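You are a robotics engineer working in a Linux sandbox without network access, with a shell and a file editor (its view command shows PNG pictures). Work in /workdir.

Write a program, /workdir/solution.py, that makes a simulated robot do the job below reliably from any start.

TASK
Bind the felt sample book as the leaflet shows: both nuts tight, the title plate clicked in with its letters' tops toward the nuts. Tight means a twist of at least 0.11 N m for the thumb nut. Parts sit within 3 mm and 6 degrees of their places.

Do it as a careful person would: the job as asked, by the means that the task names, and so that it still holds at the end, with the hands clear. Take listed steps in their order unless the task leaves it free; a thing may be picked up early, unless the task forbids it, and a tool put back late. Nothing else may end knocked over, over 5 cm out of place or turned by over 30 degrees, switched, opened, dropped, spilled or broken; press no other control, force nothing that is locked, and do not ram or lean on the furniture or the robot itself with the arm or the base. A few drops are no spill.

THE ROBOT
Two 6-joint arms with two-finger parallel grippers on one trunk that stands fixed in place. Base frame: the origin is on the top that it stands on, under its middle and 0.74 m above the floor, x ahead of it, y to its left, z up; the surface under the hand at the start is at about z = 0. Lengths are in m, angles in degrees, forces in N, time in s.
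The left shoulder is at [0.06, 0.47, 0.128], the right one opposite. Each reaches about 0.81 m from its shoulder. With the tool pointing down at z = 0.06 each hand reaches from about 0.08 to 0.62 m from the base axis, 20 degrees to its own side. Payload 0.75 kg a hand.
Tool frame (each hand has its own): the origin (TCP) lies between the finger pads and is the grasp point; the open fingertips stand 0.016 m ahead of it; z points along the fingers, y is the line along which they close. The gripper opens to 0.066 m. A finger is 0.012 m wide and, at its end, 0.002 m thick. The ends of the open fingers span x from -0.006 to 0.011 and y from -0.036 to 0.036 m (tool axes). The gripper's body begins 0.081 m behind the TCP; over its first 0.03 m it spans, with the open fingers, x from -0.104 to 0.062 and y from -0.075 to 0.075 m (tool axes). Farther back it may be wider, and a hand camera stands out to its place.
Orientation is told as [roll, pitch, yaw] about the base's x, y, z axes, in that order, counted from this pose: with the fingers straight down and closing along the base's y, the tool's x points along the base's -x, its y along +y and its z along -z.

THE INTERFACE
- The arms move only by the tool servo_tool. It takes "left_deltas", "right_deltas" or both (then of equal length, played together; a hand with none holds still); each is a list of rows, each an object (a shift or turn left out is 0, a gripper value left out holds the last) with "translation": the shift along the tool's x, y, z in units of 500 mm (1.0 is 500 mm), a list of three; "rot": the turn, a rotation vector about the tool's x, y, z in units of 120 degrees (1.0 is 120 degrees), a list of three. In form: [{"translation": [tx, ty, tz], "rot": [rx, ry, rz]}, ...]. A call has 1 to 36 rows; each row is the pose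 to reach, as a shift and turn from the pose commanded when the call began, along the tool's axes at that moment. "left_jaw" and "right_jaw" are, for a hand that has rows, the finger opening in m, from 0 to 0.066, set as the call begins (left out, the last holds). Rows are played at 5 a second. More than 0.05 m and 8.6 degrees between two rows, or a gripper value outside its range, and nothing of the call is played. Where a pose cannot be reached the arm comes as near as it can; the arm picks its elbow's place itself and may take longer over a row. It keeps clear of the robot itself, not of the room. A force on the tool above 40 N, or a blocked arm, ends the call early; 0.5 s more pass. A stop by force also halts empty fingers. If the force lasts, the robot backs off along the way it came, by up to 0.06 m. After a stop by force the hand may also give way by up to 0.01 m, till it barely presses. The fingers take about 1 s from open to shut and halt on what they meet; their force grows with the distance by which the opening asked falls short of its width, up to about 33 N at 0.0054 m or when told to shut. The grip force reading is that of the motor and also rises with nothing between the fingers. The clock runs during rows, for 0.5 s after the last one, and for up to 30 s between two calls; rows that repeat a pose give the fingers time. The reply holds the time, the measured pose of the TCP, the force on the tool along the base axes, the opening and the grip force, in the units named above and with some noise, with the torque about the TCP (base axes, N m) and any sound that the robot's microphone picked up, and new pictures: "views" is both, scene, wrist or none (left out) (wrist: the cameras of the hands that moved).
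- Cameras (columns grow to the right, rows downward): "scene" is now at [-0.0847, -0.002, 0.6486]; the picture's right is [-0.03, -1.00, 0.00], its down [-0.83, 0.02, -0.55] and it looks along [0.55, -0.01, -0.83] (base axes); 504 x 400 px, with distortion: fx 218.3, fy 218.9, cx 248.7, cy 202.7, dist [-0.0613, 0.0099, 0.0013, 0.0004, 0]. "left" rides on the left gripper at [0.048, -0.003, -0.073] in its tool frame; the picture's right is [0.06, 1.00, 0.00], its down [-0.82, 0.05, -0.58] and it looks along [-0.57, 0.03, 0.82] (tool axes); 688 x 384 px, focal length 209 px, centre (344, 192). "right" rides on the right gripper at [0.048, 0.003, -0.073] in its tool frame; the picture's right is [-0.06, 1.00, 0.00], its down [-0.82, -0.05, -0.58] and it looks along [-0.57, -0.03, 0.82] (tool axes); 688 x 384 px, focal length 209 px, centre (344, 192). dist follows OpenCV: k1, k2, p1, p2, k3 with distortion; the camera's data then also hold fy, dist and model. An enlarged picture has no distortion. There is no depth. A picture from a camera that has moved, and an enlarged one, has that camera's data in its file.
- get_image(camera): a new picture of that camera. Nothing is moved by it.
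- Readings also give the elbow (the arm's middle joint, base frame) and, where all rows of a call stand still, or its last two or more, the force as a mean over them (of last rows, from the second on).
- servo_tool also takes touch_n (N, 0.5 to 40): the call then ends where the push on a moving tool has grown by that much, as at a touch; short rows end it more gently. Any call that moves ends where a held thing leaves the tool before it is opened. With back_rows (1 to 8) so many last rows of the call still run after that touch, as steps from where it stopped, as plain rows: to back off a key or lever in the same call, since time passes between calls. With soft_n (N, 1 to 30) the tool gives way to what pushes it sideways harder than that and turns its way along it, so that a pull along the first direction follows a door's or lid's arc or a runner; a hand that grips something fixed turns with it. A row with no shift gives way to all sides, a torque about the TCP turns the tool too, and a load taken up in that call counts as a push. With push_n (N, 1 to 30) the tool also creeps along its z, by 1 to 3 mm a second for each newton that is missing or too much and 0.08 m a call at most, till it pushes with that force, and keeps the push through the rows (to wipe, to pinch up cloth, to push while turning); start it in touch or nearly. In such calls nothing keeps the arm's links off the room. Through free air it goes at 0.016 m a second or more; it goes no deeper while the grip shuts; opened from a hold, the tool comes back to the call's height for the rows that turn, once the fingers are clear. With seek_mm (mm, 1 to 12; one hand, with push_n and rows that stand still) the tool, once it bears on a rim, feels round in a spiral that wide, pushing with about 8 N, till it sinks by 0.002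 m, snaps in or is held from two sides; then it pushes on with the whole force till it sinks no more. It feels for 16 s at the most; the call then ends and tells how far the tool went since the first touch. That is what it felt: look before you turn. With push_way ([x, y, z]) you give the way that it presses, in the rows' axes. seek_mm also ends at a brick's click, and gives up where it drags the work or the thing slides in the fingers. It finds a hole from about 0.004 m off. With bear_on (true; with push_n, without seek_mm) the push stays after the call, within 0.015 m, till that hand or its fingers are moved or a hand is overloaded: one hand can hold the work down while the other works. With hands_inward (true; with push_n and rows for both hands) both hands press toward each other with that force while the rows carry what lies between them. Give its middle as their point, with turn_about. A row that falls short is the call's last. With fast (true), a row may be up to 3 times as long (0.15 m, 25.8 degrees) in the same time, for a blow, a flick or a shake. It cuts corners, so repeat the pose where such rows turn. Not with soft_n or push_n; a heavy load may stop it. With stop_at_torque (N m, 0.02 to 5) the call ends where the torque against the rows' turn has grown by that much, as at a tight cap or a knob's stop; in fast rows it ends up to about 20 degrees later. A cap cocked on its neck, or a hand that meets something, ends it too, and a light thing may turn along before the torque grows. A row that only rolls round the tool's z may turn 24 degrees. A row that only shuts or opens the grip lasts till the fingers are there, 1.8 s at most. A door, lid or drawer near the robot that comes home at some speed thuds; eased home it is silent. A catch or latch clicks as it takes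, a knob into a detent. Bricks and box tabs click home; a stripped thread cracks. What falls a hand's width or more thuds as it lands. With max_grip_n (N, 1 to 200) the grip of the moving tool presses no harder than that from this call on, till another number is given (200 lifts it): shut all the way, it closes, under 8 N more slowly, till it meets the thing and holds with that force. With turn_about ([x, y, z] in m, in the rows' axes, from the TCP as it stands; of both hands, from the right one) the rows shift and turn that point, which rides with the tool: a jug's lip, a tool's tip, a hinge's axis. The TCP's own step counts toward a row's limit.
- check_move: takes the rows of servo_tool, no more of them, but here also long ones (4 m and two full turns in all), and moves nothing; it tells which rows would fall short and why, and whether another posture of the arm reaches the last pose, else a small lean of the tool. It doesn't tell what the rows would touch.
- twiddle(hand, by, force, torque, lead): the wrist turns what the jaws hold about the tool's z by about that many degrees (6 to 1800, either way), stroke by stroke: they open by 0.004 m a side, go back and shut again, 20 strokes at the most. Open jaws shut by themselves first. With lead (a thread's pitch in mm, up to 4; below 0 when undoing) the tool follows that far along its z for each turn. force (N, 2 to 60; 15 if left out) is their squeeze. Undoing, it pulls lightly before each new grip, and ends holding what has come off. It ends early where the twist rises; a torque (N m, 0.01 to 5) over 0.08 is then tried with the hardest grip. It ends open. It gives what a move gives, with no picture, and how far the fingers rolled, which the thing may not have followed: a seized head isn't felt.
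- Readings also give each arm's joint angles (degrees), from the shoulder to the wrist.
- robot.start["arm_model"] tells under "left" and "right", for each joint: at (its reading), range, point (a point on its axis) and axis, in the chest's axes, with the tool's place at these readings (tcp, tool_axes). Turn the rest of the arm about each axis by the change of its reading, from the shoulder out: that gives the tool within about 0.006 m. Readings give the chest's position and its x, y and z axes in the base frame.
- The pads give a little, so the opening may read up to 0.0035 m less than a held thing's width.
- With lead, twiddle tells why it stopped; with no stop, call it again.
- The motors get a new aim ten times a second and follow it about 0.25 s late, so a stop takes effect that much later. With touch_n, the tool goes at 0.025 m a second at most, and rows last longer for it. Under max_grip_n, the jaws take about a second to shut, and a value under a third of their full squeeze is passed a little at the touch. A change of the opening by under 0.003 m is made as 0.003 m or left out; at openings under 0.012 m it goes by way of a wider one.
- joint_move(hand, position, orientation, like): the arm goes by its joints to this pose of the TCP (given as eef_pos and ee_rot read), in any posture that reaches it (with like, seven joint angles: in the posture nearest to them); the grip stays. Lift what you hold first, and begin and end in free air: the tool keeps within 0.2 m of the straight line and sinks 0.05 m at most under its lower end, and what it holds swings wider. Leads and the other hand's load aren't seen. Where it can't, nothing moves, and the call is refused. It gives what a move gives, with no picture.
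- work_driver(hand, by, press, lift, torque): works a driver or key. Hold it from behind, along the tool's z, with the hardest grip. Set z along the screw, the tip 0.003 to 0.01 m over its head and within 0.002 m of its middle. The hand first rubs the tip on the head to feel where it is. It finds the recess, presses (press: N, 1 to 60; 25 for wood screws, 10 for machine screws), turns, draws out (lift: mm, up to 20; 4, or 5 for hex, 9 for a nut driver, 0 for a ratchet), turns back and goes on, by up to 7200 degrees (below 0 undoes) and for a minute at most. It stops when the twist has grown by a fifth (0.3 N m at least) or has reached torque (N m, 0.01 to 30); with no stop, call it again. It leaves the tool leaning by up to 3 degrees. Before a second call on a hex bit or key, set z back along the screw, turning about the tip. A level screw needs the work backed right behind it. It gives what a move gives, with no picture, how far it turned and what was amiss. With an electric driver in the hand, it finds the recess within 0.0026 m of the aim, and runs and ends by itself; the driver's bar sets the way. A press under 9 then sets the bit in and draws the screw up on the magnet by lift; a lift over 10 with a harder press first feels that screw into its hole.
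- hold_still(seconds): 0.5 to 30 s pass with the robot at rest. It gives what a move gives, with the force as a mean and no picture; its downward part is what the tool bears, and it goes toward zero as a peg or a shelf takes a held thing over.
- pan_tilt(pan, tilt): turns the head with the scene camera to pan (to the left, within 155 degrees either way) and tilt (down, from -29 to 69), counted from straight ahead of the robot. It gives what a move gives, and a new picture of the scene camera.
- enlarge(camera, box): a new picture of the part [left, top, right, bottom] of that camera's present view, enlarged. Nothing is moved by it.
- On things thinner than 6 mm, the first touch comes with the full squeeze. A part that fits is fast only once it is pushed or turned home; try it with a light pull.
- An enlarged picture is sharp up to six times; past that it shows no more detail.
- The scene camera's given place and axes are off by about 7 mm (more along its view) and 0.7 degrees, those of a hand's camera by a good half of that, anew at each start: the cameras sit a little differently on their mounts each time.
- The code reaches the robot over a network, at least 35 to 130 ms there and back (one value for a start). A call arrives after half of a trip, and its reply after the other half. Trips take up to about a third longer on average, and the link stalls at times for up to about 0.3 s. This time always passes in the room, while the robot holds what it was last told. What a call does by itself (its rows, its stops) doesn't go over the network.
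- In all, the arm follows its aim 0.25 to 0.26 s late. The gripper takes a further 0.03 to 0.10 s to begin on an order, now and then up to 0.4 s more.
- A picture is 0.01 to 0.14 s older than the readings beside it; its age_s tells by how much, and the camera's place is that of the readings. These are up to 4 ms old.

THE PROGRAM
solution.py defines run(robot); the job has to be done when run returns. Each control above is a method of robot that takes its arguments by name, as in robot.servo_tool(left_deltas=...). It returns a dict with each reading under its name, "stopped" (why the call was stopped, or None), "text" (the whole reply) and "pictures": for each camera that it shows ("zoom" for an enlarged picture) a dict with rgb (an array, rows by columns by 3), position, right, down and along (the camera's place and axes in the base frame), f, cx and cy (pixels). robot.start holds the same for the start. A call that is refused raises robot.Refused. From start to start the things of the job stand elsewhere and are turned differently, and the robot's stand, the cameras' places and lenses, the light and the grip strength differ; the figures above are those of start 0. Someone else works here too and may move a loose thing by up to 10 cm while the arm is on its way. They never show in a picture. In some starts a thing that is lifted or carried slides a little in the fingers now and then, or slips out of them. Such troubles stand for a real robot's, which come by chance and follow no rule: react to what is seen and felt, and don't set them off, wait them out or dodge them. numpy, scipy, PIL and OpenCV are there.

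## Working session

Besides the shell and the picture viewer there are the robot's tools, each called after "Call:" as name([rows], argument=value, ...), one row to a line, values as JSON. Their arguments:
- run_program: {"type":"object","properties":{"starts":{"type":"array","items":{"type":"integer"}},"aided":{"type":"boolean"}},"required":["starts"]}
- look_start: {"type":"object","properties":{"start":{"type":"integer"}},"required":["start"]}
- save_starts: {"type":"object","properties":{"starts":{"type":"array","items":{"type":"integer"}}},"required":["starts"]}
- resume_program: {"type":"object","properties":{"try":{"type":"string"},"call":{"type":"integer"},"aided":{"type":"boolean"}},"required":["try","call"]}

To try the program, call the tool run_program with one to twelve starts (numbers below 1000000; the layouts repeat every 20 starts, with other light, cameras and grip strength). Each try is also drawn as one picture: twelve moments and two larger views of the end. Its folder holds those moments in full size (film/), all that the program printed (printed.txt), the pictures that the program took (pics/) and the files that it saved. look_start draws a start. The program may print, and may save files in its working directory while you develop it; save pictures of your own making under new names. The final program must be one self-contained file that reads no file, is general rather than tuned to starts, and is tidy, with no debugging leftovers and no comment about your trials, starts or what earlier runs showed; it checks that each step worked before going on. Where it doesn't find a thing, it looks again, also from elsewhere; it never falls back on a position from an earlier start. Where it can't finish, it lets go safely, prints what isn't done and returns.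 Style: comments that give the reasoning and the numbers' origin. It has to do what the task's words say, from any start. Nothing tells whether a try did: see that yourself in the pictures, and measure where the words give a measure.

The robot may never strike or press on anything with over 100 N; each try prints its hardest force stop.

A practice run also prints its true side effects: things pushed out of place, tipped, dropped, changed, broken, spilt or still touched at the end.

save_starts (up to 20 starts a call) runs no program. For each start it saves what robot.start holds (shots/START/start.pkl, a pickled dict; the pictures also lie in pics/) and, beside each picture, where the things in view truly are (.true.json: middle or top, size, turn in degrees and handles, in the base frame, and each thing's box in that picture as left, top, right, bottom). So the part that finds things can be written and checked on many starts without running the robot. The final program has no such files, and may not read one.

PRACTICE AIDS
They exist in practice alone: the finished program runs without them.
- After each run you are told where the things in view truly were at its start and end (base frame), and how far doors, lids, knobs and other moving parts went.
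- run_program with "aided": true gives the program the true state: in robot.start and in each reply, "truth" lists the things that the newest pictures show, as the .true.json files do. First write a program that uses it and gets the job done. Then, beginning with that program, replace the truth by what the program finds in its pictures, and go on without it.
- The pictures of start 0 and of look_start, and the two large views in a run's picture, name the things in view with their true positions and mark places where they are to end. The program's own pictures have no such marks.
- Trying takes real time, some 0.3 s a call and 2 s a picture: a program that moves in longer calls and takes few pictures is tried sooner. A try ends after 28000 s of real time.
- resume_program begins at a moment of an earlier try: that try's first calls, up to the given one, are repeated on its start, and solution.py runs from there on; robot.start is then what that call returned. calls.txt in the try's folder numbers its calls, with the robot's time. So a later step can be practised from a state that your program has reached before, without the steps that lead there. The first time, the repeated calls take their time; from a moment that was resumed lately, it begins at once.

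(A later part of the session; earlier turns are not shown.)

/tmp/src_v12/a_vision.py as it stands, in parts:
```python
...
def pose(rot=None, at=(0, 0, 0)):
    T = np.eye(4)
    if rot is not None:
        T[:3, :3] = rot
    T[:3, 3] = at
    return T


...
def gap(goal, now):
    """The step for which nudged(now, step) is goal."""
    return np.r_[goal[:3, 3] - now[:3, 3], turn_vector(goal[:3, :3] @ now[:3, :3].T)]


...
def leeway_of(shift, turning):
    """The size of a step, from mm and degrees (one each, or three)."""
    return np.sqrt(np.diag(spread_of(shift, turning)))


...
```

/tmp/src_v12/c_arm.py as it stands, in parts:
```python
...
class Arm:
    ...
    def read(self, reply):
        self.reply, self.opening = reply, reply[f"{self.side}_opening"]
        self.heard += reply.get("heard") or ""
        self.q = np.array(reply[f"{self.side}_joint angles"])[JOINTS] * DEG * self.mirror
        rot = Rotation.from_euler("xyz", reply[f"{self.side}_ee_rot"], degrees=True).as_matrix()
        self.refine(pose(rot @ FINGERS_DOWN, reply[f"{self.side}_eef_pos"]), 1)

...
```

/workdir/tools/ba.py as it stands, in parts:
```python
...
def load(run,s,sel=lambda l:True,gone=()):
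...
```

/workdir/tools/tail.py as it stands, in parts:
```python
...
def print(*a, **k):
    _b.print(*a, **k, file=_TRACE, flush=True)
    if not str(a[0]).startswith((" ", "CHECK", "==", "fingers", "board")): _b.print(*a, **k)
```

```bash
cd /workdir && awk '/== spacer 5/{f=1} /CHECKPOINT .* front cover/{f=0} f' runs/062_start220/trace.txt | cut -c1-175; python - <<'EOF'
import pickle,numpy as np
np.set_printoptions(suppress=True,precision=2,linewidth=200)
exec(''.join(open(f'/workdir/src/{n}.py').read() for n in ('a_vision','b_kit')))
L=pickle.load(open('/workdir/runs/062_start220/log.pkl','rb'))['looks']
for i,l in enumerate(L):
    t=l['things']
    if 55<i<140 and 'back cover' in t:
        nest=t['board']@pose(at=(-.042,0,.012))
        print(i,l['side'],gap(t['back cover'],nest)/leeway_of(1,1), l['held'])
EOF
```

```text
== spacer 5
  look 65 call 368 right blur 1.2 met 0.91 of 421 back cover:7/8 thumb nut:1/1 thumb nut:1/3
  shut 0.0148 [   0.43    3.52   -0.03 1000.  ]
  look 66 call 373 right blur 1.4 met 0.95 of 526 back cover:1/5 spacer 5:143/153 thumb nut:0/3 thumb nut:46/51
  look 67 call 375 right blur 0.8 met 0.94 of 544 back cover:0/6 spacer 5:149/164 thumb nut:0/0 thumb nut:50/56
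   back moved [-0.12 -0.09  0.02 -0.01  0.01  0.  ] grip [ 0.02  0.   -0.04 -0.28  0.07  0.05]
   beside [-11.23   0.57   7.23   0.12   0.27  -0.07] [1.5, 2.1, 0.0]
   aligned [-0.13  0.05  3.43 -0.13  0.11  0.21] [0.7, 2.4, -0.1]
   engaged [-0.54 -0.76 -2.14 -0.65  0.43  0.01] [0.5, 0.2, -0.2]
   engaged [-0.67 -0.76 -2.03 -0.64  0.53 -0.  ] [-0.2, -0.4, -0.7]
   engaged [-0.68 -0.41 -1.94 -0.56  0.55 -0.02] [1.5, 3.0, 0.7]
  look 68 call 386 right blur 0.6 met 0.94 of 546 back cover:0/13 spacer 5:146/156 thumb nut:0/0 thumb nut:53/59
   back moved [-0.05  0.12  0.02 -0.    0.01 -0.04] grip [ 0.    0.   -0.   -0.11 -0.05  0.02]
   beside [-13.72   2.27   4.98   0.15   0.16   0.04] [1.0, 2.8, -0.7]
   aligned [-0.65 -0.33  3.22 -0.21  0.19 -0.08] [-1.7, -2.1, -1.8]
   engaged [-0.63 -0.82 -2.58 -0.69  0.44 -0.06] [-0.7, -3.9, -0.5]
  look 69 call 391 right blur 0.7 met 0.86 of 528 back cover:3/7 spacer 5:92/145 thumb nut:0/0 thumb nut:36/42
   back moved [-0.23  0.01  0.03 -0.02  0.03 -0.2 ] grip [ 0.03  0.01 -0.22 -0.35  0.21  0.08]
   seen [ 0.12 -1.12 -2.41 -0.81  0.69  0.1 ] [-0.7, -3.9, -0.5]
   centred [ 0.41  0.73 -6.28 -0.56  0.57  0.06] [1.2, 2.0, -1.3]
   ledge [ -0.24  -0.75 -13.08  -1.38   1.06   0.17] [-2.2, -4.6, -2.3]
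  look 70 call 399 right blur 0.9 met 0.72 of 665 back cover:52/61 thumb nut:12/17 thumb nut:51/51
  look 71 call 400 right blur 0.6 met 0.68 of 623 back cover:1/68 thumb nut:11/16 thumb nut:50/50
  lies False 0.90 [ 0.05 -0.04 -0.05 -0.01  0.   -0.03]
CHECKPOINT 400 spacer 5
== front cover
  look 72 call 402 right blur 1.6 met 0.51 of 652 back cover:11/86 thumb nut:0/0 thumb nut:50/50
  look 73 call 403 right blur 0.8 met 0.95 of 726 back cover:64/83 thumb nut:0/0 thumb nut:47/47
  look 74 call 404 right blur 0.7 met 0.93 of 696 back cover:49/78 thumb nut:0/0 thumb nut:45/45
  nest [True, True] [-5.03 -1.47  0.    0.    0.   -0.56]
  shut 0.0551 [ -17.59    3.53    3.79 1000.  ]
  look 75 call 412 right blur 1.0 met 0.73 of 493 back cover:14/26 thumb nut:0/0 thumb nut:0/0
  look 76 call 421 right blur 1.7 met 0.90 of 712 back cover:37/82 thumb nut:0/0 thumb nut:48/48
  look 77 call 422 right blur 0.8 met 0.90 of 720 back cover:38/83 thumb nut:0/0 thumb nut:50/50
  nest [True, True] [ 0.59 -0.05  0.    0.    0.   -0.11]
  look 78 call 424 right blur 1.0 met 0.94 of 583 back cover:4/4 thumb nut:5/10 thumb nut:2/4
  shut 0.0508 [ -18.72    3.72    2.52 1000.  ]
  look 79 call 430 right blur 1.3 met 0.96 of 563 back cover:6/12 front cover:274/276 thumb nut:0/0 thumb nut:48/54
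   back moved [ 0.51 -0.09 -0.    0.01  0.    0.09] grip [-0.38  0.09  0.09  0.86  0.27  0.19]
   beside [-23.3    0.95   7.    -0.37  -0.68  -0.53] [-1.2, -3.8, -1.1]
   aligned [ 0.15  0.59  3.02  0.16 -0.04 -0.1 ] [-1.4, -0.7, -1.6]
   engaged [-0.9   0.59 -4.44 -0.59  0.4   0.02] [2.0, 0.5, -0.4]
  look 80 call 439 right blur 0.9 met 0.94 of 466 back cover:1/8 front cover:258/266 thumb nut:0/0 thumb nut:19/26
   back moved [ 0.04 -0.4  -0.    0.01 -0.    0.11] grip [ 0.01 -0.02  0.19 -0.53 -0.34  0.06]
   seen [-0.53  0.56 -4.59 -0.25  0.9  -0.06] [2.0, 0.5, -0.4]
   centred [ 0.25  0.74 -4.46 -0.26  0.89 -0.02] [-1.8, -3.1, -1.1]
   ledge [ -0.08   0.01 -12.99  -1.04   1.27  -0.06] [0.6, 2.2, -0.2]
  look 81 call 445 right blur 1.0 met 0.98 of 537 back cover:14/15 thumb nut:0/0 thumb nut:50/50
  lies True 0.95 [ 0.12 -0.55 -0.11 -0.02 -2.1   0.11]
56 right [-0.82 -0.35  0.96  0.16  0.44 -0.67] spacer 4
57 right [-0.67 -0.2   0.97  0.14  0.5  -0.74] spacer 4
58 right [-0.9  -0.18  0.98  0.12  0.53 -0.81] spacer 4
59 right [-0.54 -0.35  1.    0.07  0.48 -0.55] None
60 left [-0.58 -0.34  0.96  0.08  0.46 -0.56] None
61 left [-0.87 -0.55  0.96  0.1   0.47 -0.68] pink leaf
62 left [-0.98 -0.48  0.95  0.11  0.47 -0.69] pink leaf
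63 left [-0.76 -0.24  0.95  0.11  0.47 -0.85] pink leaf
64 left [-1.22 -0.19  0.99  0.15  0.52 -0.87] None
65 right [-1.15 -0.18  0.98  0.14  0.52 -0.86] None
66 right [-1.92 -0.25  1.    0.13  0.53 -0.81] spacer 5
67 right [-2.04 -0.34  1.02  0.12  0.54 -0.81] spacer 5
68 right [-2.1  -0.22  1.04  0.12  0.55 -0.85] spacer 5
69 right [-2.33 -0.21  1.07  0.1   0.58 -1.05] spacer 5
70 right [-1.95 -0.73  1.06  0.08  0.55 -0.68] None
71 right [-4.17 -0.59  1.16 -0.01  0.68 -0.6 ] None
72 right [ 0.44 -0.73  0.03  0.03  0.04 -0.16] None
73 right [-5.03 -1.42  1.35 -0.73  3.35 -0.52] None
74 right [-5.03 -1.47  1.52 -0.81  3.2  -0.54] None
75 right [ 0.69 -0.83 19.65 -0.1   0.81  0.12] back cover
76 right [ 0.55 -0.09  0.76 -0.76  0.47 -0.05] None
77 right [ 0.59 -0.05  0.93 -0.76  0.4  -0.1 ] None
78 right [ 0.84  0.05  0.   -0.01  0.    0.14] None
79 right [ 1.35 -0.03  0.   -0.    0.01  0.23] front cover
80 right [ 1.39 -0.44 -0.    0.    0.01  0.34] front cover
81 right [ 1.22 -0.1   0.01 -0.01  0.    0.28] None
82 left [ 1.17  0.06 -0.   -0.03  0.    0.2 ] None
83 left [ 1.4  -0.17 -0.02 -0.   -0.02 -0.03] thumb nut
84 left [ 1.45 -0.15 -0.05  0.01 -0.04  0.01] thumb nut
85 left [ 0.93 -0.38 -0.06  0.01 -0.06  0.64] thumb nut
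86 left [ 0.77 -0.33 -0.07 -0.03 -0.08  0.67] None
87 left [ 0.23 -0.64 -0.06 -0.05 -0.11  0.84] None
88 left [-0.42 -0.6  -0.09 -0.04 -0.12  0.39] None
89 left [-0.01 -0.48 -0.09 -0.03 -0.11  0.49] None
90 left [ 0.01 -0.53 -0.12 -0.01 -0.08  0.54] None
91 left [ 0.29 -1.4  -0.13 -0.01 -0.09  0.99] None
92 left [ 0.79 -1.62 -0.15 -0.03 -0.11  1.73] None
93 right [ 0.07 -0.7  -0.01 -0.02 -0.01  0.58] None
94 right [ 0.   -0.83 -0.02 -0.05 -0.01  0.65] None
95 left [ 0.06 -1.3  -0.02 -0.06 -0.03  0.9 ] None
96 left [-0.74 -1.02 -0.07 -0.05 -0.05  0.34] None
97 left [-0.6  -0.35 -0.08 -0.05 -0.05  0.25] None
98 left [-0.1  -0.55 -0.18 -0.01 -0.01  0.39] None
99 left [ 0.39 -1.43 -0.19 -0.02 -0.02  1.2 ] None
100 left [ 0.12 -1.14 -0.21 -0.04 -0.05  1.26] None
101 left [ 0.34 -2.02 -0.22 -0.06 -0.08  0.79] None
102 right [-0.07 -0.6  -0.02  0.01 -0.01  0.39] None
103 right [-0.08 -0.78 -0.04  0.02 -0.02  0.47] None
104 left [ 0.01 -1.65 -0.05  0.01 -0.03  0.08] None
105 left [-0.91 -0.95 -0.09  0.04 -0.05 -0.52] None
106 left [-0.04 -0.62 -0.09  0.04 -0.05 -0.47] None
107 left [-0.27 -0.75 -0.13  0.06 -0.01 -0.38] None
108 left [-0.06 -1.74 -0.14  0.05 -0.02  0.14] None
109 left [-0.07 -1.04 -0.14  0.03 -0.05  0.8 ] None
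110 left [-0.01 -1.37 -0.13  0.01 -0.07  0.82] None
111 left [ 0.14 -1.67 -0.13 -0.01 -0.09  0.95] None
112 left [ 0.14 -2.06 -0.12 -0.03 -0.12  0.85] None
113 right [-0.83 -0.68  0.03  0.    0.01  0.03] None
114 right [-0.99 -0.71  0.04  0.01 -0.01 -0.16] None
115 left [-0.6  -1.36  0.05  0.01 -0.03 -0.05] None
116 left [-0.99 -0.72 -0.01  0.02 -0.05  0.07] None
117 left [-0.97 -0.13  0.02  0.   -0.05 -0.58] None
118 left [-0.75 -0.44 -0.04  0.04 -0.04 -0.35] None
119 left [-0.36 -1.38 -0.04  0.03 -0.05  0.4 ] None
120 left [ 0.73 -1.48 -0.03  0.01 -0.07  0.24] None
121 left [ 0.57 -1.45 -0.01 -0.01 -0.1  -0.2 ] None
122 left [ 0.59 -1.57 -0.01 -0.04 -0.13 -0.21] None
123 left [ 0.83 -2.19  0.01 -0.06 -0.15 -0.03] None
124 left [ 1.05 -2.48  0.01 -0.08 -0.17 -0.  ] None
125 left [ 0.66 -2.39  0.03 -0.09 -0.19 -0.16] None
126 left [-0.09 -1.75  0.04 -0.11 -0.2  -0.26] None
127 left [-0.19 -1.79  0.02 -0.12 -0.23  0.08] None
128 left [-0.61 -1.36  0.   -0.1  -0.23 -0.04] thumb nut
129 left [-0.64 -1.14 -0.01 -0.06 -0.23  0.1 ] thumb nut
130 left [-0.99 -0.22 -0.02 -0.04 -0.23  0.09] thumb nut
131 left [-0.84 -0.04 -0.03 -0.03 -0.22  0.41] None
132 right [-0.9   0.08 -0.03 -0.06 -0.16  0.03] None
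133 right [-0.35  0.21  0.01 -0.11 -0.12 -0.08] None
134 right [-0.79 -0.04 -0.02 -0.12 -0.14 -0.05] None
135 right [-0.8   0.17  0.05 -0.12 -0.16  0.03] None
136 right [-1.61  0.05  0.06 -0.14 -0.11  0.97] None
137 right [-0.75 -0.25  0.03 -0.04  0.03 -0.27] None
138 right [-0.93 -0.3   0.05 -0.07  0.04 -0.12] None
139 right [-0.89  0.16  0.05 -0.11  0.09 -0.07] None
```

```bash
cd /workdir && ls && wc -l src/*.py && grep -n "nested" src/*.py
```

```text
__pycache__
build.sh
pics
runs
shots
solution.py
src
start0
tools
   571 src/a_vision.py
   218 src/b_kit.py
   284 src/c_arm.py
   825 src/d_job.py
  1898 total
src/b_kit.py:186:    def nested(self):
src/d_job.py:402:            if arm is None or not lifts and self.book_shows(arm, IN_NEST) and self.kit.nested():
src/d_job.py:413:            if plan is None or self.kit.nested():
src/d_job.py:656:            if not ((self.kit.cover in look().found or self.book_shows(arm, JOLTED)) and self.kit.nested()):
src/d_job.py:795:                if setbacks or not found or not self.kit.nested():
```

```bash
cd /workdir && cat src/d_job.py | head -420
```

```text
# ---------------------------------------------------------------- the job

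WIDE_OPEN = 0.066
CRUISE = 0.075  # the posts' tips stand 0.054 m high
PAD = np.array([3.8, 0, 0]) * MM  # the middle of a finger's end lies a little off the wrist's axis
IN_GRIP = spread_of([2.5, 0.7, 1.2], [1.5, 3.5, 1])  # tool axes: flat pads leave sliding and pivoting
END_RADIUS = 6.5 * MM  # from the middle of a finger's end to its corners, with some room
SPINS = [turn(UP * angle * DEG) for angle in sorted(range(-180, 180, 15), key=abs)]
LEDGE = 10 * MM  # the posts' threaded ends are this long, and thinner than the rest
PITCH, LEAD_IN = 0.9 * MM, 4.5 * MM  # as seen; a nut sinks this far onto a post before it bites
STROKE = 135 * DEG  # either way; after three quarters of a turn the pads centre the nut the other way too
TIGHT = 0.17  # N m beyond the wrist's friction: the 0.11 asked, and three times the reading's noise
SURE = 40  # edges met less edges missed, of the 60 (a nut) to 200 (a leaf) that a close picture holds
TIPS_BOX = [258, 108, 430, 204]  # the part of a hand camera's picture that holds the finger ends


def find_board(view):
    """Slide and turn the pattern of the coloured parts over the table until the hues agree.

    Gives the board's pose and the agreement, 1 at best. The felts lie 0.024 m high.
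    """
    pixel = 4 * MM
    table = from_above(np.array([0.35, 0, 0.024]), pixel, 400)
    pixels = view.project(table.on_level(all_pixels(table), 0.024))
    hues = tones(sample(view.smooth(1), pixels))[..., 1:]
    hues = (hues - np.median(hues[view.holds(pixels)], axis=0)) * view.holds(pixels)[..., None]
    model = from_above(np.array([0, 0, 0.024]), pixel, 220)
    pattern = np.nan_to_num(tones(render(model, Kit(np.eye(4)).things(), all_pixels(model))[0]))[..., 1:]
    pattern = (pattern - pattern.mean((0, 1))).astype(np.float32)
    found = []
    for yaw in np.arange(-90, 90, 1.5):
        turned = cv2.warpAffine(pattern, cv2.getRotationMatrix2D(tuple(model.centre), yaw, 1), tuple(model.size))
        _, score, _, corner = cv2.minMaxLoc(cv2.matchTemplate(hues.astype(np.float32), turned, cv2.TM_CCORR))
        found.append((score / np.sum(pattern ** 2), yaw, corner))
    score, yaw, corner = max(found)
    return level_pose(table.on_level(corner + model.centre, 0.024) * [1, 1, 0], yaw * DEG), score


def pointing(across, lean):
    """Tool axes for fingers that close along `across`, leaning so that the camera's side goes down."""
    return np.column_stack([np.cross(across, -UP), across, -UP]) @ turn([0, -lean, 0])


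def crosswise(side, lean=0):
    """The same for fingers that close along x, with the camera toward +y (side 1) or -y (side -1)."""
    return pointing(np.array([side, 0.0, 0]), lean * DEG)


def spiral(k):
    """The k-th offset of a search that spreads evenly from its middle, by the golden angle."""
    return turn(UP * k * 137.5 * DEG)[0] * np.sqrt(k)


def gape(part):
    """The opening for a part: 7 mm of room a side."""
    return min(WIDE_OPEN, part.width + 0.014)


class Binder:
    """The job's steps. One arm works at a time, and the other waits parked."""

    def __init__(self, robot):
        self.robot = robot
        self.arms = [Arm(robot, "left"), Arm(robot, "right")]
        self.kit = self.working = None
        self.book_checked = False

    def park(self, arm):
        """Over the bare table beside the trunk, out of the other arm's way and the head's view."""
        rest = pose(crosswise(arm.sign), (0.14, arm.sign * 0.28, 0.15))
        now = arm.tool()
        arm.move(raised(now, max(0, CRUISE - now[2, 3])), rest, pace=35 * MM)
        self.working = None

    def find_fingers(self, arm):
        """The camera's seat is only roughly known: find the finger ends in its view, against the bare table."""
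        behind = Thing("table", [box((-300, 300), (-300, 300), (100, 110), TABLE, edges=False)], np.eye(4))
        near_edge = apply(self.kit.board.T, self.kit.board.solids[1].corners)[:, 0].min()
        for before, y in ((0.07, 0.26), (0.09, 0.22), (0.11, 0.18)):
            spot = (near_edge - before, arm.sign * y, 0.08)
            arm.move(pose(crosswise(arm.sign), spot), jaw=0.038)
            view = View(arm.ask(self.robot.enlarge, camera=arm.side, box=TIPS_BOX)["pictures"]["zoom"], arm.eye)
            fingers = Thing("fingers", finger_solids(arm.opening), np.eye(4), spread_of(3, 0.25))
            ends = outline(view, fingers, 12)[0]
            fingers.T = pose(at=dark_shift(view, ends[ends[:, 2] > -0.012], 0.02))  # by their last 12 mm
            edges, _ = fit(view, [fingers, behind], [fingers], [(4, 4), (2, 4), (1, 4), (1, 3)])
            print("fingers", edges.met.mean(), (inverse(fingers.T) @ arm.eye)[:3, 3] / MM)  #D
            if edges.met.mean() > 0.75:
                arm.eye = inverse(fingers.T) @ arm.eye
                return
        raise Setback(f"the {arm.side} camera does not show its fingers")

    def surroundings(self, arm):
        return self.kit.things() + [Thing("fingers", finger_solids(arm.opening), arm.tool(), rides=CAMERA)]

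    def look(self, arm, around=None):
        """Take a picture with a hand's camera and correct the arm and the things by it.

        The view's `found` lists the things whose edges are where they are now believed to be.
        """
        picture = arm.picture(around)
        slopes, before = arm.camera_doubt()
        view, things, held = View(picture, arm.camera()), self.surroundings(arm), arm.held
        if held:
            held.T, held.spread = arm.tool() @ arm.grip, turned_spread(IN_GRIP, arm.tool()[:3, :3])
        free = [t for t in things if t.spread is not None and view.holds(view.project(t.corners())).any()]
        marks = [self.kit.board] + [t for t in free if t is not held]
        # The landmarks lie about 0.15 m from the camera.
        blur = view.f * np.sqrt(np.linalg.eigvalsh(before[:3, :3] / 0.15 ** 2 + before[3:, 3:])[-1])
        if coarse_levels(blur):
            fit(view, things, [], coarse_levels(blur), before, marks)
        for thing in free:  # first the camera, then each doubtful thing alone, then all together
            if coarse_levels(view.blur(thing)):
                fit(view, things, [thing], coarse_levels(view.blur(thing)))
        edges, after = fit(view, things, free, [(1, 4), (1, 2)], before, marks)
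        arm.learn(slopes, before, view.T, after[:6, :6])
        if held:
            arm.grip = inverse(arm.tool()) @ arm.camera() @ inverse(view.T) @ held.T
        self.note(arm, view, things, edges, blur)  #D
        view.things, view.found = things, []
        for k, thing in enumerate(free, 1):
            if edges.bear_out(things.index(thing), thing.T, 0.35 if thing is held else 0.55):  # the hand shades it
                view.found.append(thing)
                thing.spread = at_least(after[6 * k:6 * k + 6, 6 * k:6 * k + 6], RESTING)
        return view

    def is_clear(self, tool, part=None, shut=False):
        """Whether a hand at this pose is clear of everything but the part it is after."""
        openings = (0, 0) if shut else (part.width, gape(part)) if part else (0, WIDE_OPEN)
        hand = Thing("hand", hand_solids(*openings), tool)
        others = [thing for thing in self.kit.things() if part is None or part not in (thing, thing.rides)]
        return all(clearance(hand, thing) > 0 for thing in others)

    def can_be(self, arm, tool, part=None):
        return arm.reaches(tool) and self.is_clear(tool, part)

    def hover(self, spot, height, back=0.0, swing=0.0):
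        """Bring the nearer hand's camera to face a spot from above, or slantwise from `back` before it."""
        arm = min(self.arms, key=lambda arm: np.linalg.norm(spot - arm.points[0]))
        across = turn(UP * swing) @ unit(np.cross(UP, spot - arm.points[0]))
        for lean in range(0, 50, 10):
            rot = pointing(across, lean * DEG)
            tool = pose(rot, spot - height * rot[:, 2] - back * np.cross(across, UP))
            if self.can_be(arm, tool):
                self.travel(arm, tool, jaw=WIDE_OPEN)
                return arm
        return None

    def travel(self, arm, goal, jaw=None):
        """Up, across above the posts, and down to the goal, with the other arm parked."""
        if self.working not in (None, arm):
            self.park(self.working)
        self.working = arm
        if jaw is not None and arm.tool()[2, 3] < CRUISE - 0.015:  # fingers must not move beside a post
            arm.move(raised(arm.tool(), CRUISE - arm.tool()[2, 3]))
        now = arm.tool()
        arm.move(*[raised(T, CRUISE - T[2, 3]) for T in (now, goal) if T[2, 3] < CRUISE], goal, jaw=jaw)

    def find(self, part):
        """Look for a lost part: where it was last known, then over the whole board, nearest first."""
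        grid = product((-110, 0, 110), range(-300, 301, 100))  # the views overlap, so the fingers hide nothing for good
        spots = apply(self.kit.board.T, [(x * MM, y * MM, RAIL_TOP) for x, y in grid])
        near, tried = np.r_[part.last[:2], RAIL_TOP], []
        for spot in [near, *sorted(spots, key=lambda spot: np.linalg.norm(spot - near))]:
            arm = self.hover(spot, 0.12)
            if arm:
                for place, _ in likely_places(self.look(arm), self.surroundings(arm), part, spot, self.kit.within):
                    print("  candidate", place / MM)  #D
                    if all(np.linalg.norm(place - other) > 0.02 for other in tried):
                        tried.append(place)
                        if self.recognise(part, place):
                            return True
        return False

    def recognise(self, part, place):
        """Look closely at a likely place, and from the side too, until one way of lying is left."""
        ways, around = [], place + 2 * (part.shape() - part.middle)
        for back, swing in ((0, 0), (0.13, 0), (0.13, 50), (0.13, -50)):
            arm = self.hover(place, 0.06, back, swing * DEG)
            if arm is None:
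                continue
            view, others = self.look(arm, around), self.surroundings(arm)
            ways = weigh(view, others, part, ways)
            if not ways or ways[0][0] < SURE:
                places = likely_places(view, others, part, place, self.kit.within)
                if not places:
                    return False
                ways = ways_to_lie(view, others, part, *places[0])
                if part.seat is not None and np.linalg.norm((self.kit.back.T[:3, 3] - place)[:2]) < 0.08:
                    ways.append((10, self.kit.back.T @ part.seat, part.play))  # it may have fallen into its seat
                ways = weigh(view, others, part, ways)
            print("  ways", [(int(w), int(np.arccos(T[2, 2]) / DEG)) for w, T, _ in ways[:8]], ways[0][1][:3, 3] / MM)  #D
            if ways[0][0] >= SURE and all(T[:3, 2] @ ways[0][1][:3, 2] > np.cos(15 * DEG) for _, T, _ in ways):
                break
        if ways and ways[0][0] >= SURE:
            _, part.T, part.spread = ways[0]
        return part.T is not None

    def find_kit(self):
        """The head looks for the board as it stands, then past the parked arms, then to either side."""
        for pan in (None, 0, 25, -25):
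            reply = self.robot.start if pan is None else self.robot.pan_tilt(pan=pan, tilt=56)
            picture = reply["pictures"]["scene"]
            board, agreement = find_board(View(picture, camera_pose(picture)))
            print("board", board[:3, 3], turn_vector(board[:3, :3]) / DEG, agreement)  #D
            if agreement > 0.4:  # the head's small pictures wash out a third of the hues
                return Kit(board)
        raise Setback("the board is nowhere to be seen")

    def prepare(self):
        """Find the kit, and let each arm learn its errors from two pictures of it."""
        for arm in self.arms:
            self.park(arm)
            arm.resync()
        self.kit = self.find_kit()
        for arm in self.arms:
            self.find_fingers(arm)
            for y, z in ((200, 170), (110, 110)):
                arm.move(self.kit.board.T @ pose(crosswise(arm.sign), np.array([-30, arm.sign * y, z]) * MM))
                self.look(arm)
            self.park(arm)
        for nut in self.kit.nuts:  # they are sought now, so that no finger comes down on one
            with suppress(Setback):
                self.find(nut)

    # ------------------------------------------------------------ taking and leaving

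    def by_nearness(self, T):
        return sorted(self.arms, key=lambda arm: np.linalg.norm(T[:3, 3] - arm.points[0]))

    def flat_grips(self, part):
        """Arms and tool poses (the part's axes) that close on a flat part's long edges, handiest first.

        The wrist leans toward its own shoulder, which lengthens the reach. A part on rails
        is gripped past its underside, one on a bare surface with the finger ends down on that.
        """
        for bite in (part.bite, min(part.bite, -0.2 * MM)):
            for along in (0, 14, -14):
                for lean in (12, 20, 28, 36, -12) if bite == part.bite else (0, 12, 24, 36, -12):
                    for arm in self.by_nearness(part.T):
                        for side in (arm.sign, -arm.sign):
                            rot = crosswise(side, lean)
                            depth = bite - END_RADIUS * abs(np.sin(lean * DEG))
                            yield arm, pose(rot, part.middle + [0, along * MM, -depth] - rot @ PAD)

    def rough_grips(self, part):
        """Grips that only serve to move a flat part that leans or is hemmed in.

        The hand may slope less than the part does. Its lower finger comes down beside the
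        lower edge as far as there is room, and follows the ground from there as it closes.
        """
        slope = np.arctan2(part.T[2, 0], part.T[2, 2])
        for share, along, lean in product((0.5, 0.15, 1), (0, 20, -20, 45, -45), (0, 15, 30)):
            skew = turn([0, slope * (1 - share), 0])
            edge = np.array([-np.sign(slope) * part.width / 2, 0, 0])
            at = part.middle + [0, along * MM, 0] + skew[:, 2] * (edge @ skew[:, 2] + END_RADIUS * np.sin(lean * DEG))
            for arm, side in product(self.by_nearness(part.T), (1, -1)):
                rot = skew @ crosswise(side * arm.sign, lean)
                if arm.reaches(part.T @ pose(rot, at)):
                    for height in np.arange(0.5, 1.6 + 7 * abs(np.sin(slope)), 1) * MM:
                        yield arm, pose(rot, at - rot @ PAD + height * part.T[2, :3])

    def nut_grips(self, nut, leans):
        """Arms and tool poses (the nut's axes) that close on its head, about square to its axis.

        The finger ends go 3.5 mm past its middle. Where the ground is in the way they stay
        higher, and take it with the pads' lower side.
        """
        middle, axis = apply(nut.T, nut.middle), nut.T[:3, 2]
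        upright = abs(axis[2]) > np.cos(10 * DEG)
        for height, lean, arm, spin in product((0, 1.5, 3, 4.5), leans, self.by_nearness(nut.T), SPINS):
            across = spin @ unit(np.cross(UP, middle - arm.points[0] if upright else axis))
            if abs(across @ axis) < np.sin(11 * DEG):
                rot = pointing(across, lean * DEG)
                end = middle + (3.5 * rot[:, 2] + height * (UP - 0.8 * np.sign(lean) * rot[:, 0])) * MM
                yield arm, inverse(nut.T) @ pose(rot, end - rot @ PAD)

    def choose(self, part, grips, goals):
        """The first grip that suits both where the part lies and one of its goals, with that goal."""
        for arm, grip in grips:
            if self.can_be(arm, part.T @ grip, part):
                for goal in goals(arm, grip):
                    if self.can_be(arm, goal @ grip, part):
                        return arm, grip, goal
        return None

    def pick(self, arm, part, grip, rough=False):
        """Stop 15 mm above the part and look again, as someone may have moved it meanwhile; then grip it."""
        self.travel(arm, raised(part.T @ grip, 0.015 + np.ptp(part.corners()[:, 2])), jaw=gape(part))
        part.spread = at_least(part.spread, spread_of([1, 1, 0.15], [0.1, 0.1, 1]))
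        if part not in self.look(arm).found:
            raise Setback("it is not where it was")
        self.close_on(arm, part, grip, rough)

    def close_on(self, arm, part, grip, rough=False):
        """Go down to a grip and shut. The opening has to match the part's width."""
        tool = part.T @ grip
        arm.move(raised(tool, 0.008), pace=8 * MM)
        arm.settle(tool, np.eye(4), leeway_of([1.2, 1.2, 0.7], [1.5, 1, 1]), touching=rough)
        if rough or part in self.kit.pages and not self.is_clear(raised(tool, -2 * MM), part):
            # A thin edge is only caught with the finger ends on the ground. Fingers that slope
            # have to sink by up to 7 mm as they close, and the arm gives about 1 mm a newton.
            arm.nudge(raised(tool, -2 * MM), np.eye(4), leeway_of([1.2, 1.2, 0.7], 1.5), touching=True)
            arm.press(1 + 8 * abs(tool[2, 1]), rows=2)
        arm.hold(1, jaw=0)
        print("  shut", arm.opening, inverse(part.T) @ arm.tool()[:, 3] / MM)  #D
        narrowest = 0.5 * MM if rough else part.width - 4 * MM  # the pads give by up to 3.5 mm
        if not narrowest < arm.opening < part.width + 1.5 * MM:
            part.misses += 1
            raise Setback("the fingers missed it")
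        arm.held, arm.grip, arm.taken_from = part, inverse(arm.tool()) @ part.T, arm.tool()
        arm.grip[1, 3] -= apply(arm.grip, part.middle)[1]  # the fingers centre it
        part.rides, part.misses = CAMERA, 0

    def take(self, part, goal):
        """Pick up a flat part in a grip that suits a goal (back cover's axes), or move it to a better place."""
        plan = part.misses < 2 and self.choose(part, self.flat_grips(part), lambda arm, grip: [self.kit.back.T @ goal])
        if not plan:
            moved = part.misses % 2 == 0 and self.lay_out(part) or self.rake(part)
            raise Setback("it lay badly and has been moved" if moved else "no grip reaches it")
        arm, grip, _ = plan
        self.pick(arm, part, grip)
        return arm

    def lay_out(self, part):
        """Take a part as it comes and let it down on free rails, as level as the hand's lean allows."""
        slope = np.arctan2(part.T[2, 0], part.T[2, 2])
        free = [other.home for other in self.kit.pages if other is part or other.rides is self.kit.back]
        free.sort(key=lambda home: np.linalg.norm(gap(home, part.T)[:3]))
        goals = []
        for left, height, home, heading in product((0, 0.4, 0.7), (2, 9, 16), free, (0, np.pi)):
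            rot = turn(UP * heading) @ turn([0, -left * slope, 0])
            lowest = ((part.shape() - part.middle) @ rot[2]).min()
            goals.append(home @ pose(rot, (height * MM - lowest) * UP - rot @ part.middle))
        plan = self.choose(part, self.rough_grips(part),
                           lambda arm, grip: [goal for goal in goals if abs((goal @ grip)[2, 1]) < np.sin(40 * DEG)])
        if plan:
            arm, grip, goal = plan
            print("  lay out", slope / DEG, arm.side, (part.T @ grip)[2, :3], (goal @ grip)[2, :3], goal[:3, 3] / MM)  #D
            self.pick(arm, part, grip, rough=True)
            self.put_down(arm, goal @ grip)
        return bool(plan)

    def rake(self, part):
        """Push a part by a long edge to where it lies level, with room for the fingers."""
        middle, ground = apply(part.T, part.middle), part.corners()[:, 2].min()
        across = unit(np.cross(part.T[:3, 1], UP))
        level = pose(np.column_stack([across, np.cross(UP, across), UP]), [*middle[:2], ground + 1 * MM])
        for distance, side in product((0.02, 0.03, 0.045), (1, -1)):
            moved = Thing(part.name, part.solids, level @ pose(at=[side * distance, 0, 0] - part.middle))
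            edge = apply(part.T, part.middle - [side * part.width / 2, 0, 0])
            if (all(clearance(moved, thing) > 0 for thing in self.kit.things() if thing is not part)
                    and self.is_clear(moved.T @ pose(crosswise(1), part.middle), part)
                    and self.shove(part, edge, side * across, side * across * distance, bear=1.5)):
                part.misses = 0
                return True
        return False

    def shove(self, part, point, facing, way, bear=0):
        """Push a point of a part along a way, with shut fingers that have their flat back toward `facing`."""
        for tilt, lean, arm, side in product((0, 14, -14, 28, -28), (0, 15), self.by_nearness(part.T), (1, -1)):
            rot = turn(np.cross(UP, facing) * tilt * DEG) @ pointing(side * facing, lean * DEG)
            tool = pose(rot, point - 0.003 * unit(way) - rot @ PAD + END_RADIUS * np.sin(lean * DEG) * UP)
            end = pose(at=way + 0.003 * unit(way)) @ tool
            if arm.reaches(tool) and arm.reaches(end) and self.is_clear(raised(tool, 1.5 * MM), part, shut=True):
                self.travel(arm, raised(tool, 0.02), jaw=0)
                self.look(arm)
                arm.move(raised(tool, 0.006), pace=8 * MM)
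                arm.settle(tool, np.eye(4), leeway_of([0.8, 0.8, 1], 3), tries=8, touching=True)
                arm.move(end, pace=3 * MM, touching=True, bear=bear)
                print("  shoved", part.name, tilt, lean, point / MM, way / MM, gap(arm.tool(), end)[:3] / MM, arm.reply[f"{arm.side}_force"])  #D
                arm.move(raised(pose(at=-0.002 * unit(way)) @ arm.tool(), 0.02), pace=8 * MM, touching=True)
                return True
        return False

    def book_shows(self, arm, spread):
        """Whether a picture finds the book within this spread. A nut is round, and doesn't tell how it is turned."""
        back = self.kit.back
        self.kit.disturb()
        back.spread = spread
        found = self.look(arm, back.corners()).found
        return any(back in (thing, thing.rides) for thing in found if thing not in self.kit.nuts)

    def find_book(self):
        """Look for the book all over the board. If it shows nowhere, a fallen page hides it where it was."""
        book = self.kit.book()
        was = book.T
        for part in (book, self.kit.back):
            part.lose()
        try:
            self.find(book)
        finally:
            self.kit.back.T = was if book.T is None else book.T

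    def nest_book(self):
        """A mishap can drag the book onto the 3 mm high corners of its nest or beyond: lift it back in."""
        back, nest, self.book_checked = self.kit.back, self.kit.nest, True
        for lifts in range(6):
            arm, back.T = self.hover(back.home[:3, 3], 0.09), nest
            if arm is None or not lifts and self.book_shows(arm, IN_NEST) and self.kit.nested():
                return
            shows = [self.book_shows(arm, spread_of([doubt, doubt, 1], [1, 2, 0.7 * doubt])) for doubt in (7, 2)]
            if shows[-1]:
                back.T = level_pose([*back.T[:2, 3], BOARD_TOP], np.arctan2(back.T[1, 0], back.T[0, 0]))
            else:
                back.T = nest
                self.find_book()
            print("  nest", shows, gap(back.T, nest) / leeway_of(1, 1))  #D
            self.kit.disturb()
            plan = self.choose(back, self.flat_grips(back), lambda arm, grip: [nest])
            if plan is None or self.kit.nested():
                return
            arm, grip, _ = plan
            self.travel(arm, raised(back.T @ grip, 0.045), jaw=WIDE_OPEN)
            self.close_on(arm, back, grip)
            arm.move(raised(arm.tool(), 0.02), raised(nest, 0.02) @ inverse(arm.grip), pace=4 * MM)
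            back.T = arm.tool() @ arm.grip
            self.book_shows(arm, IN_NEST)  # this tells how it sits in the fingers
```

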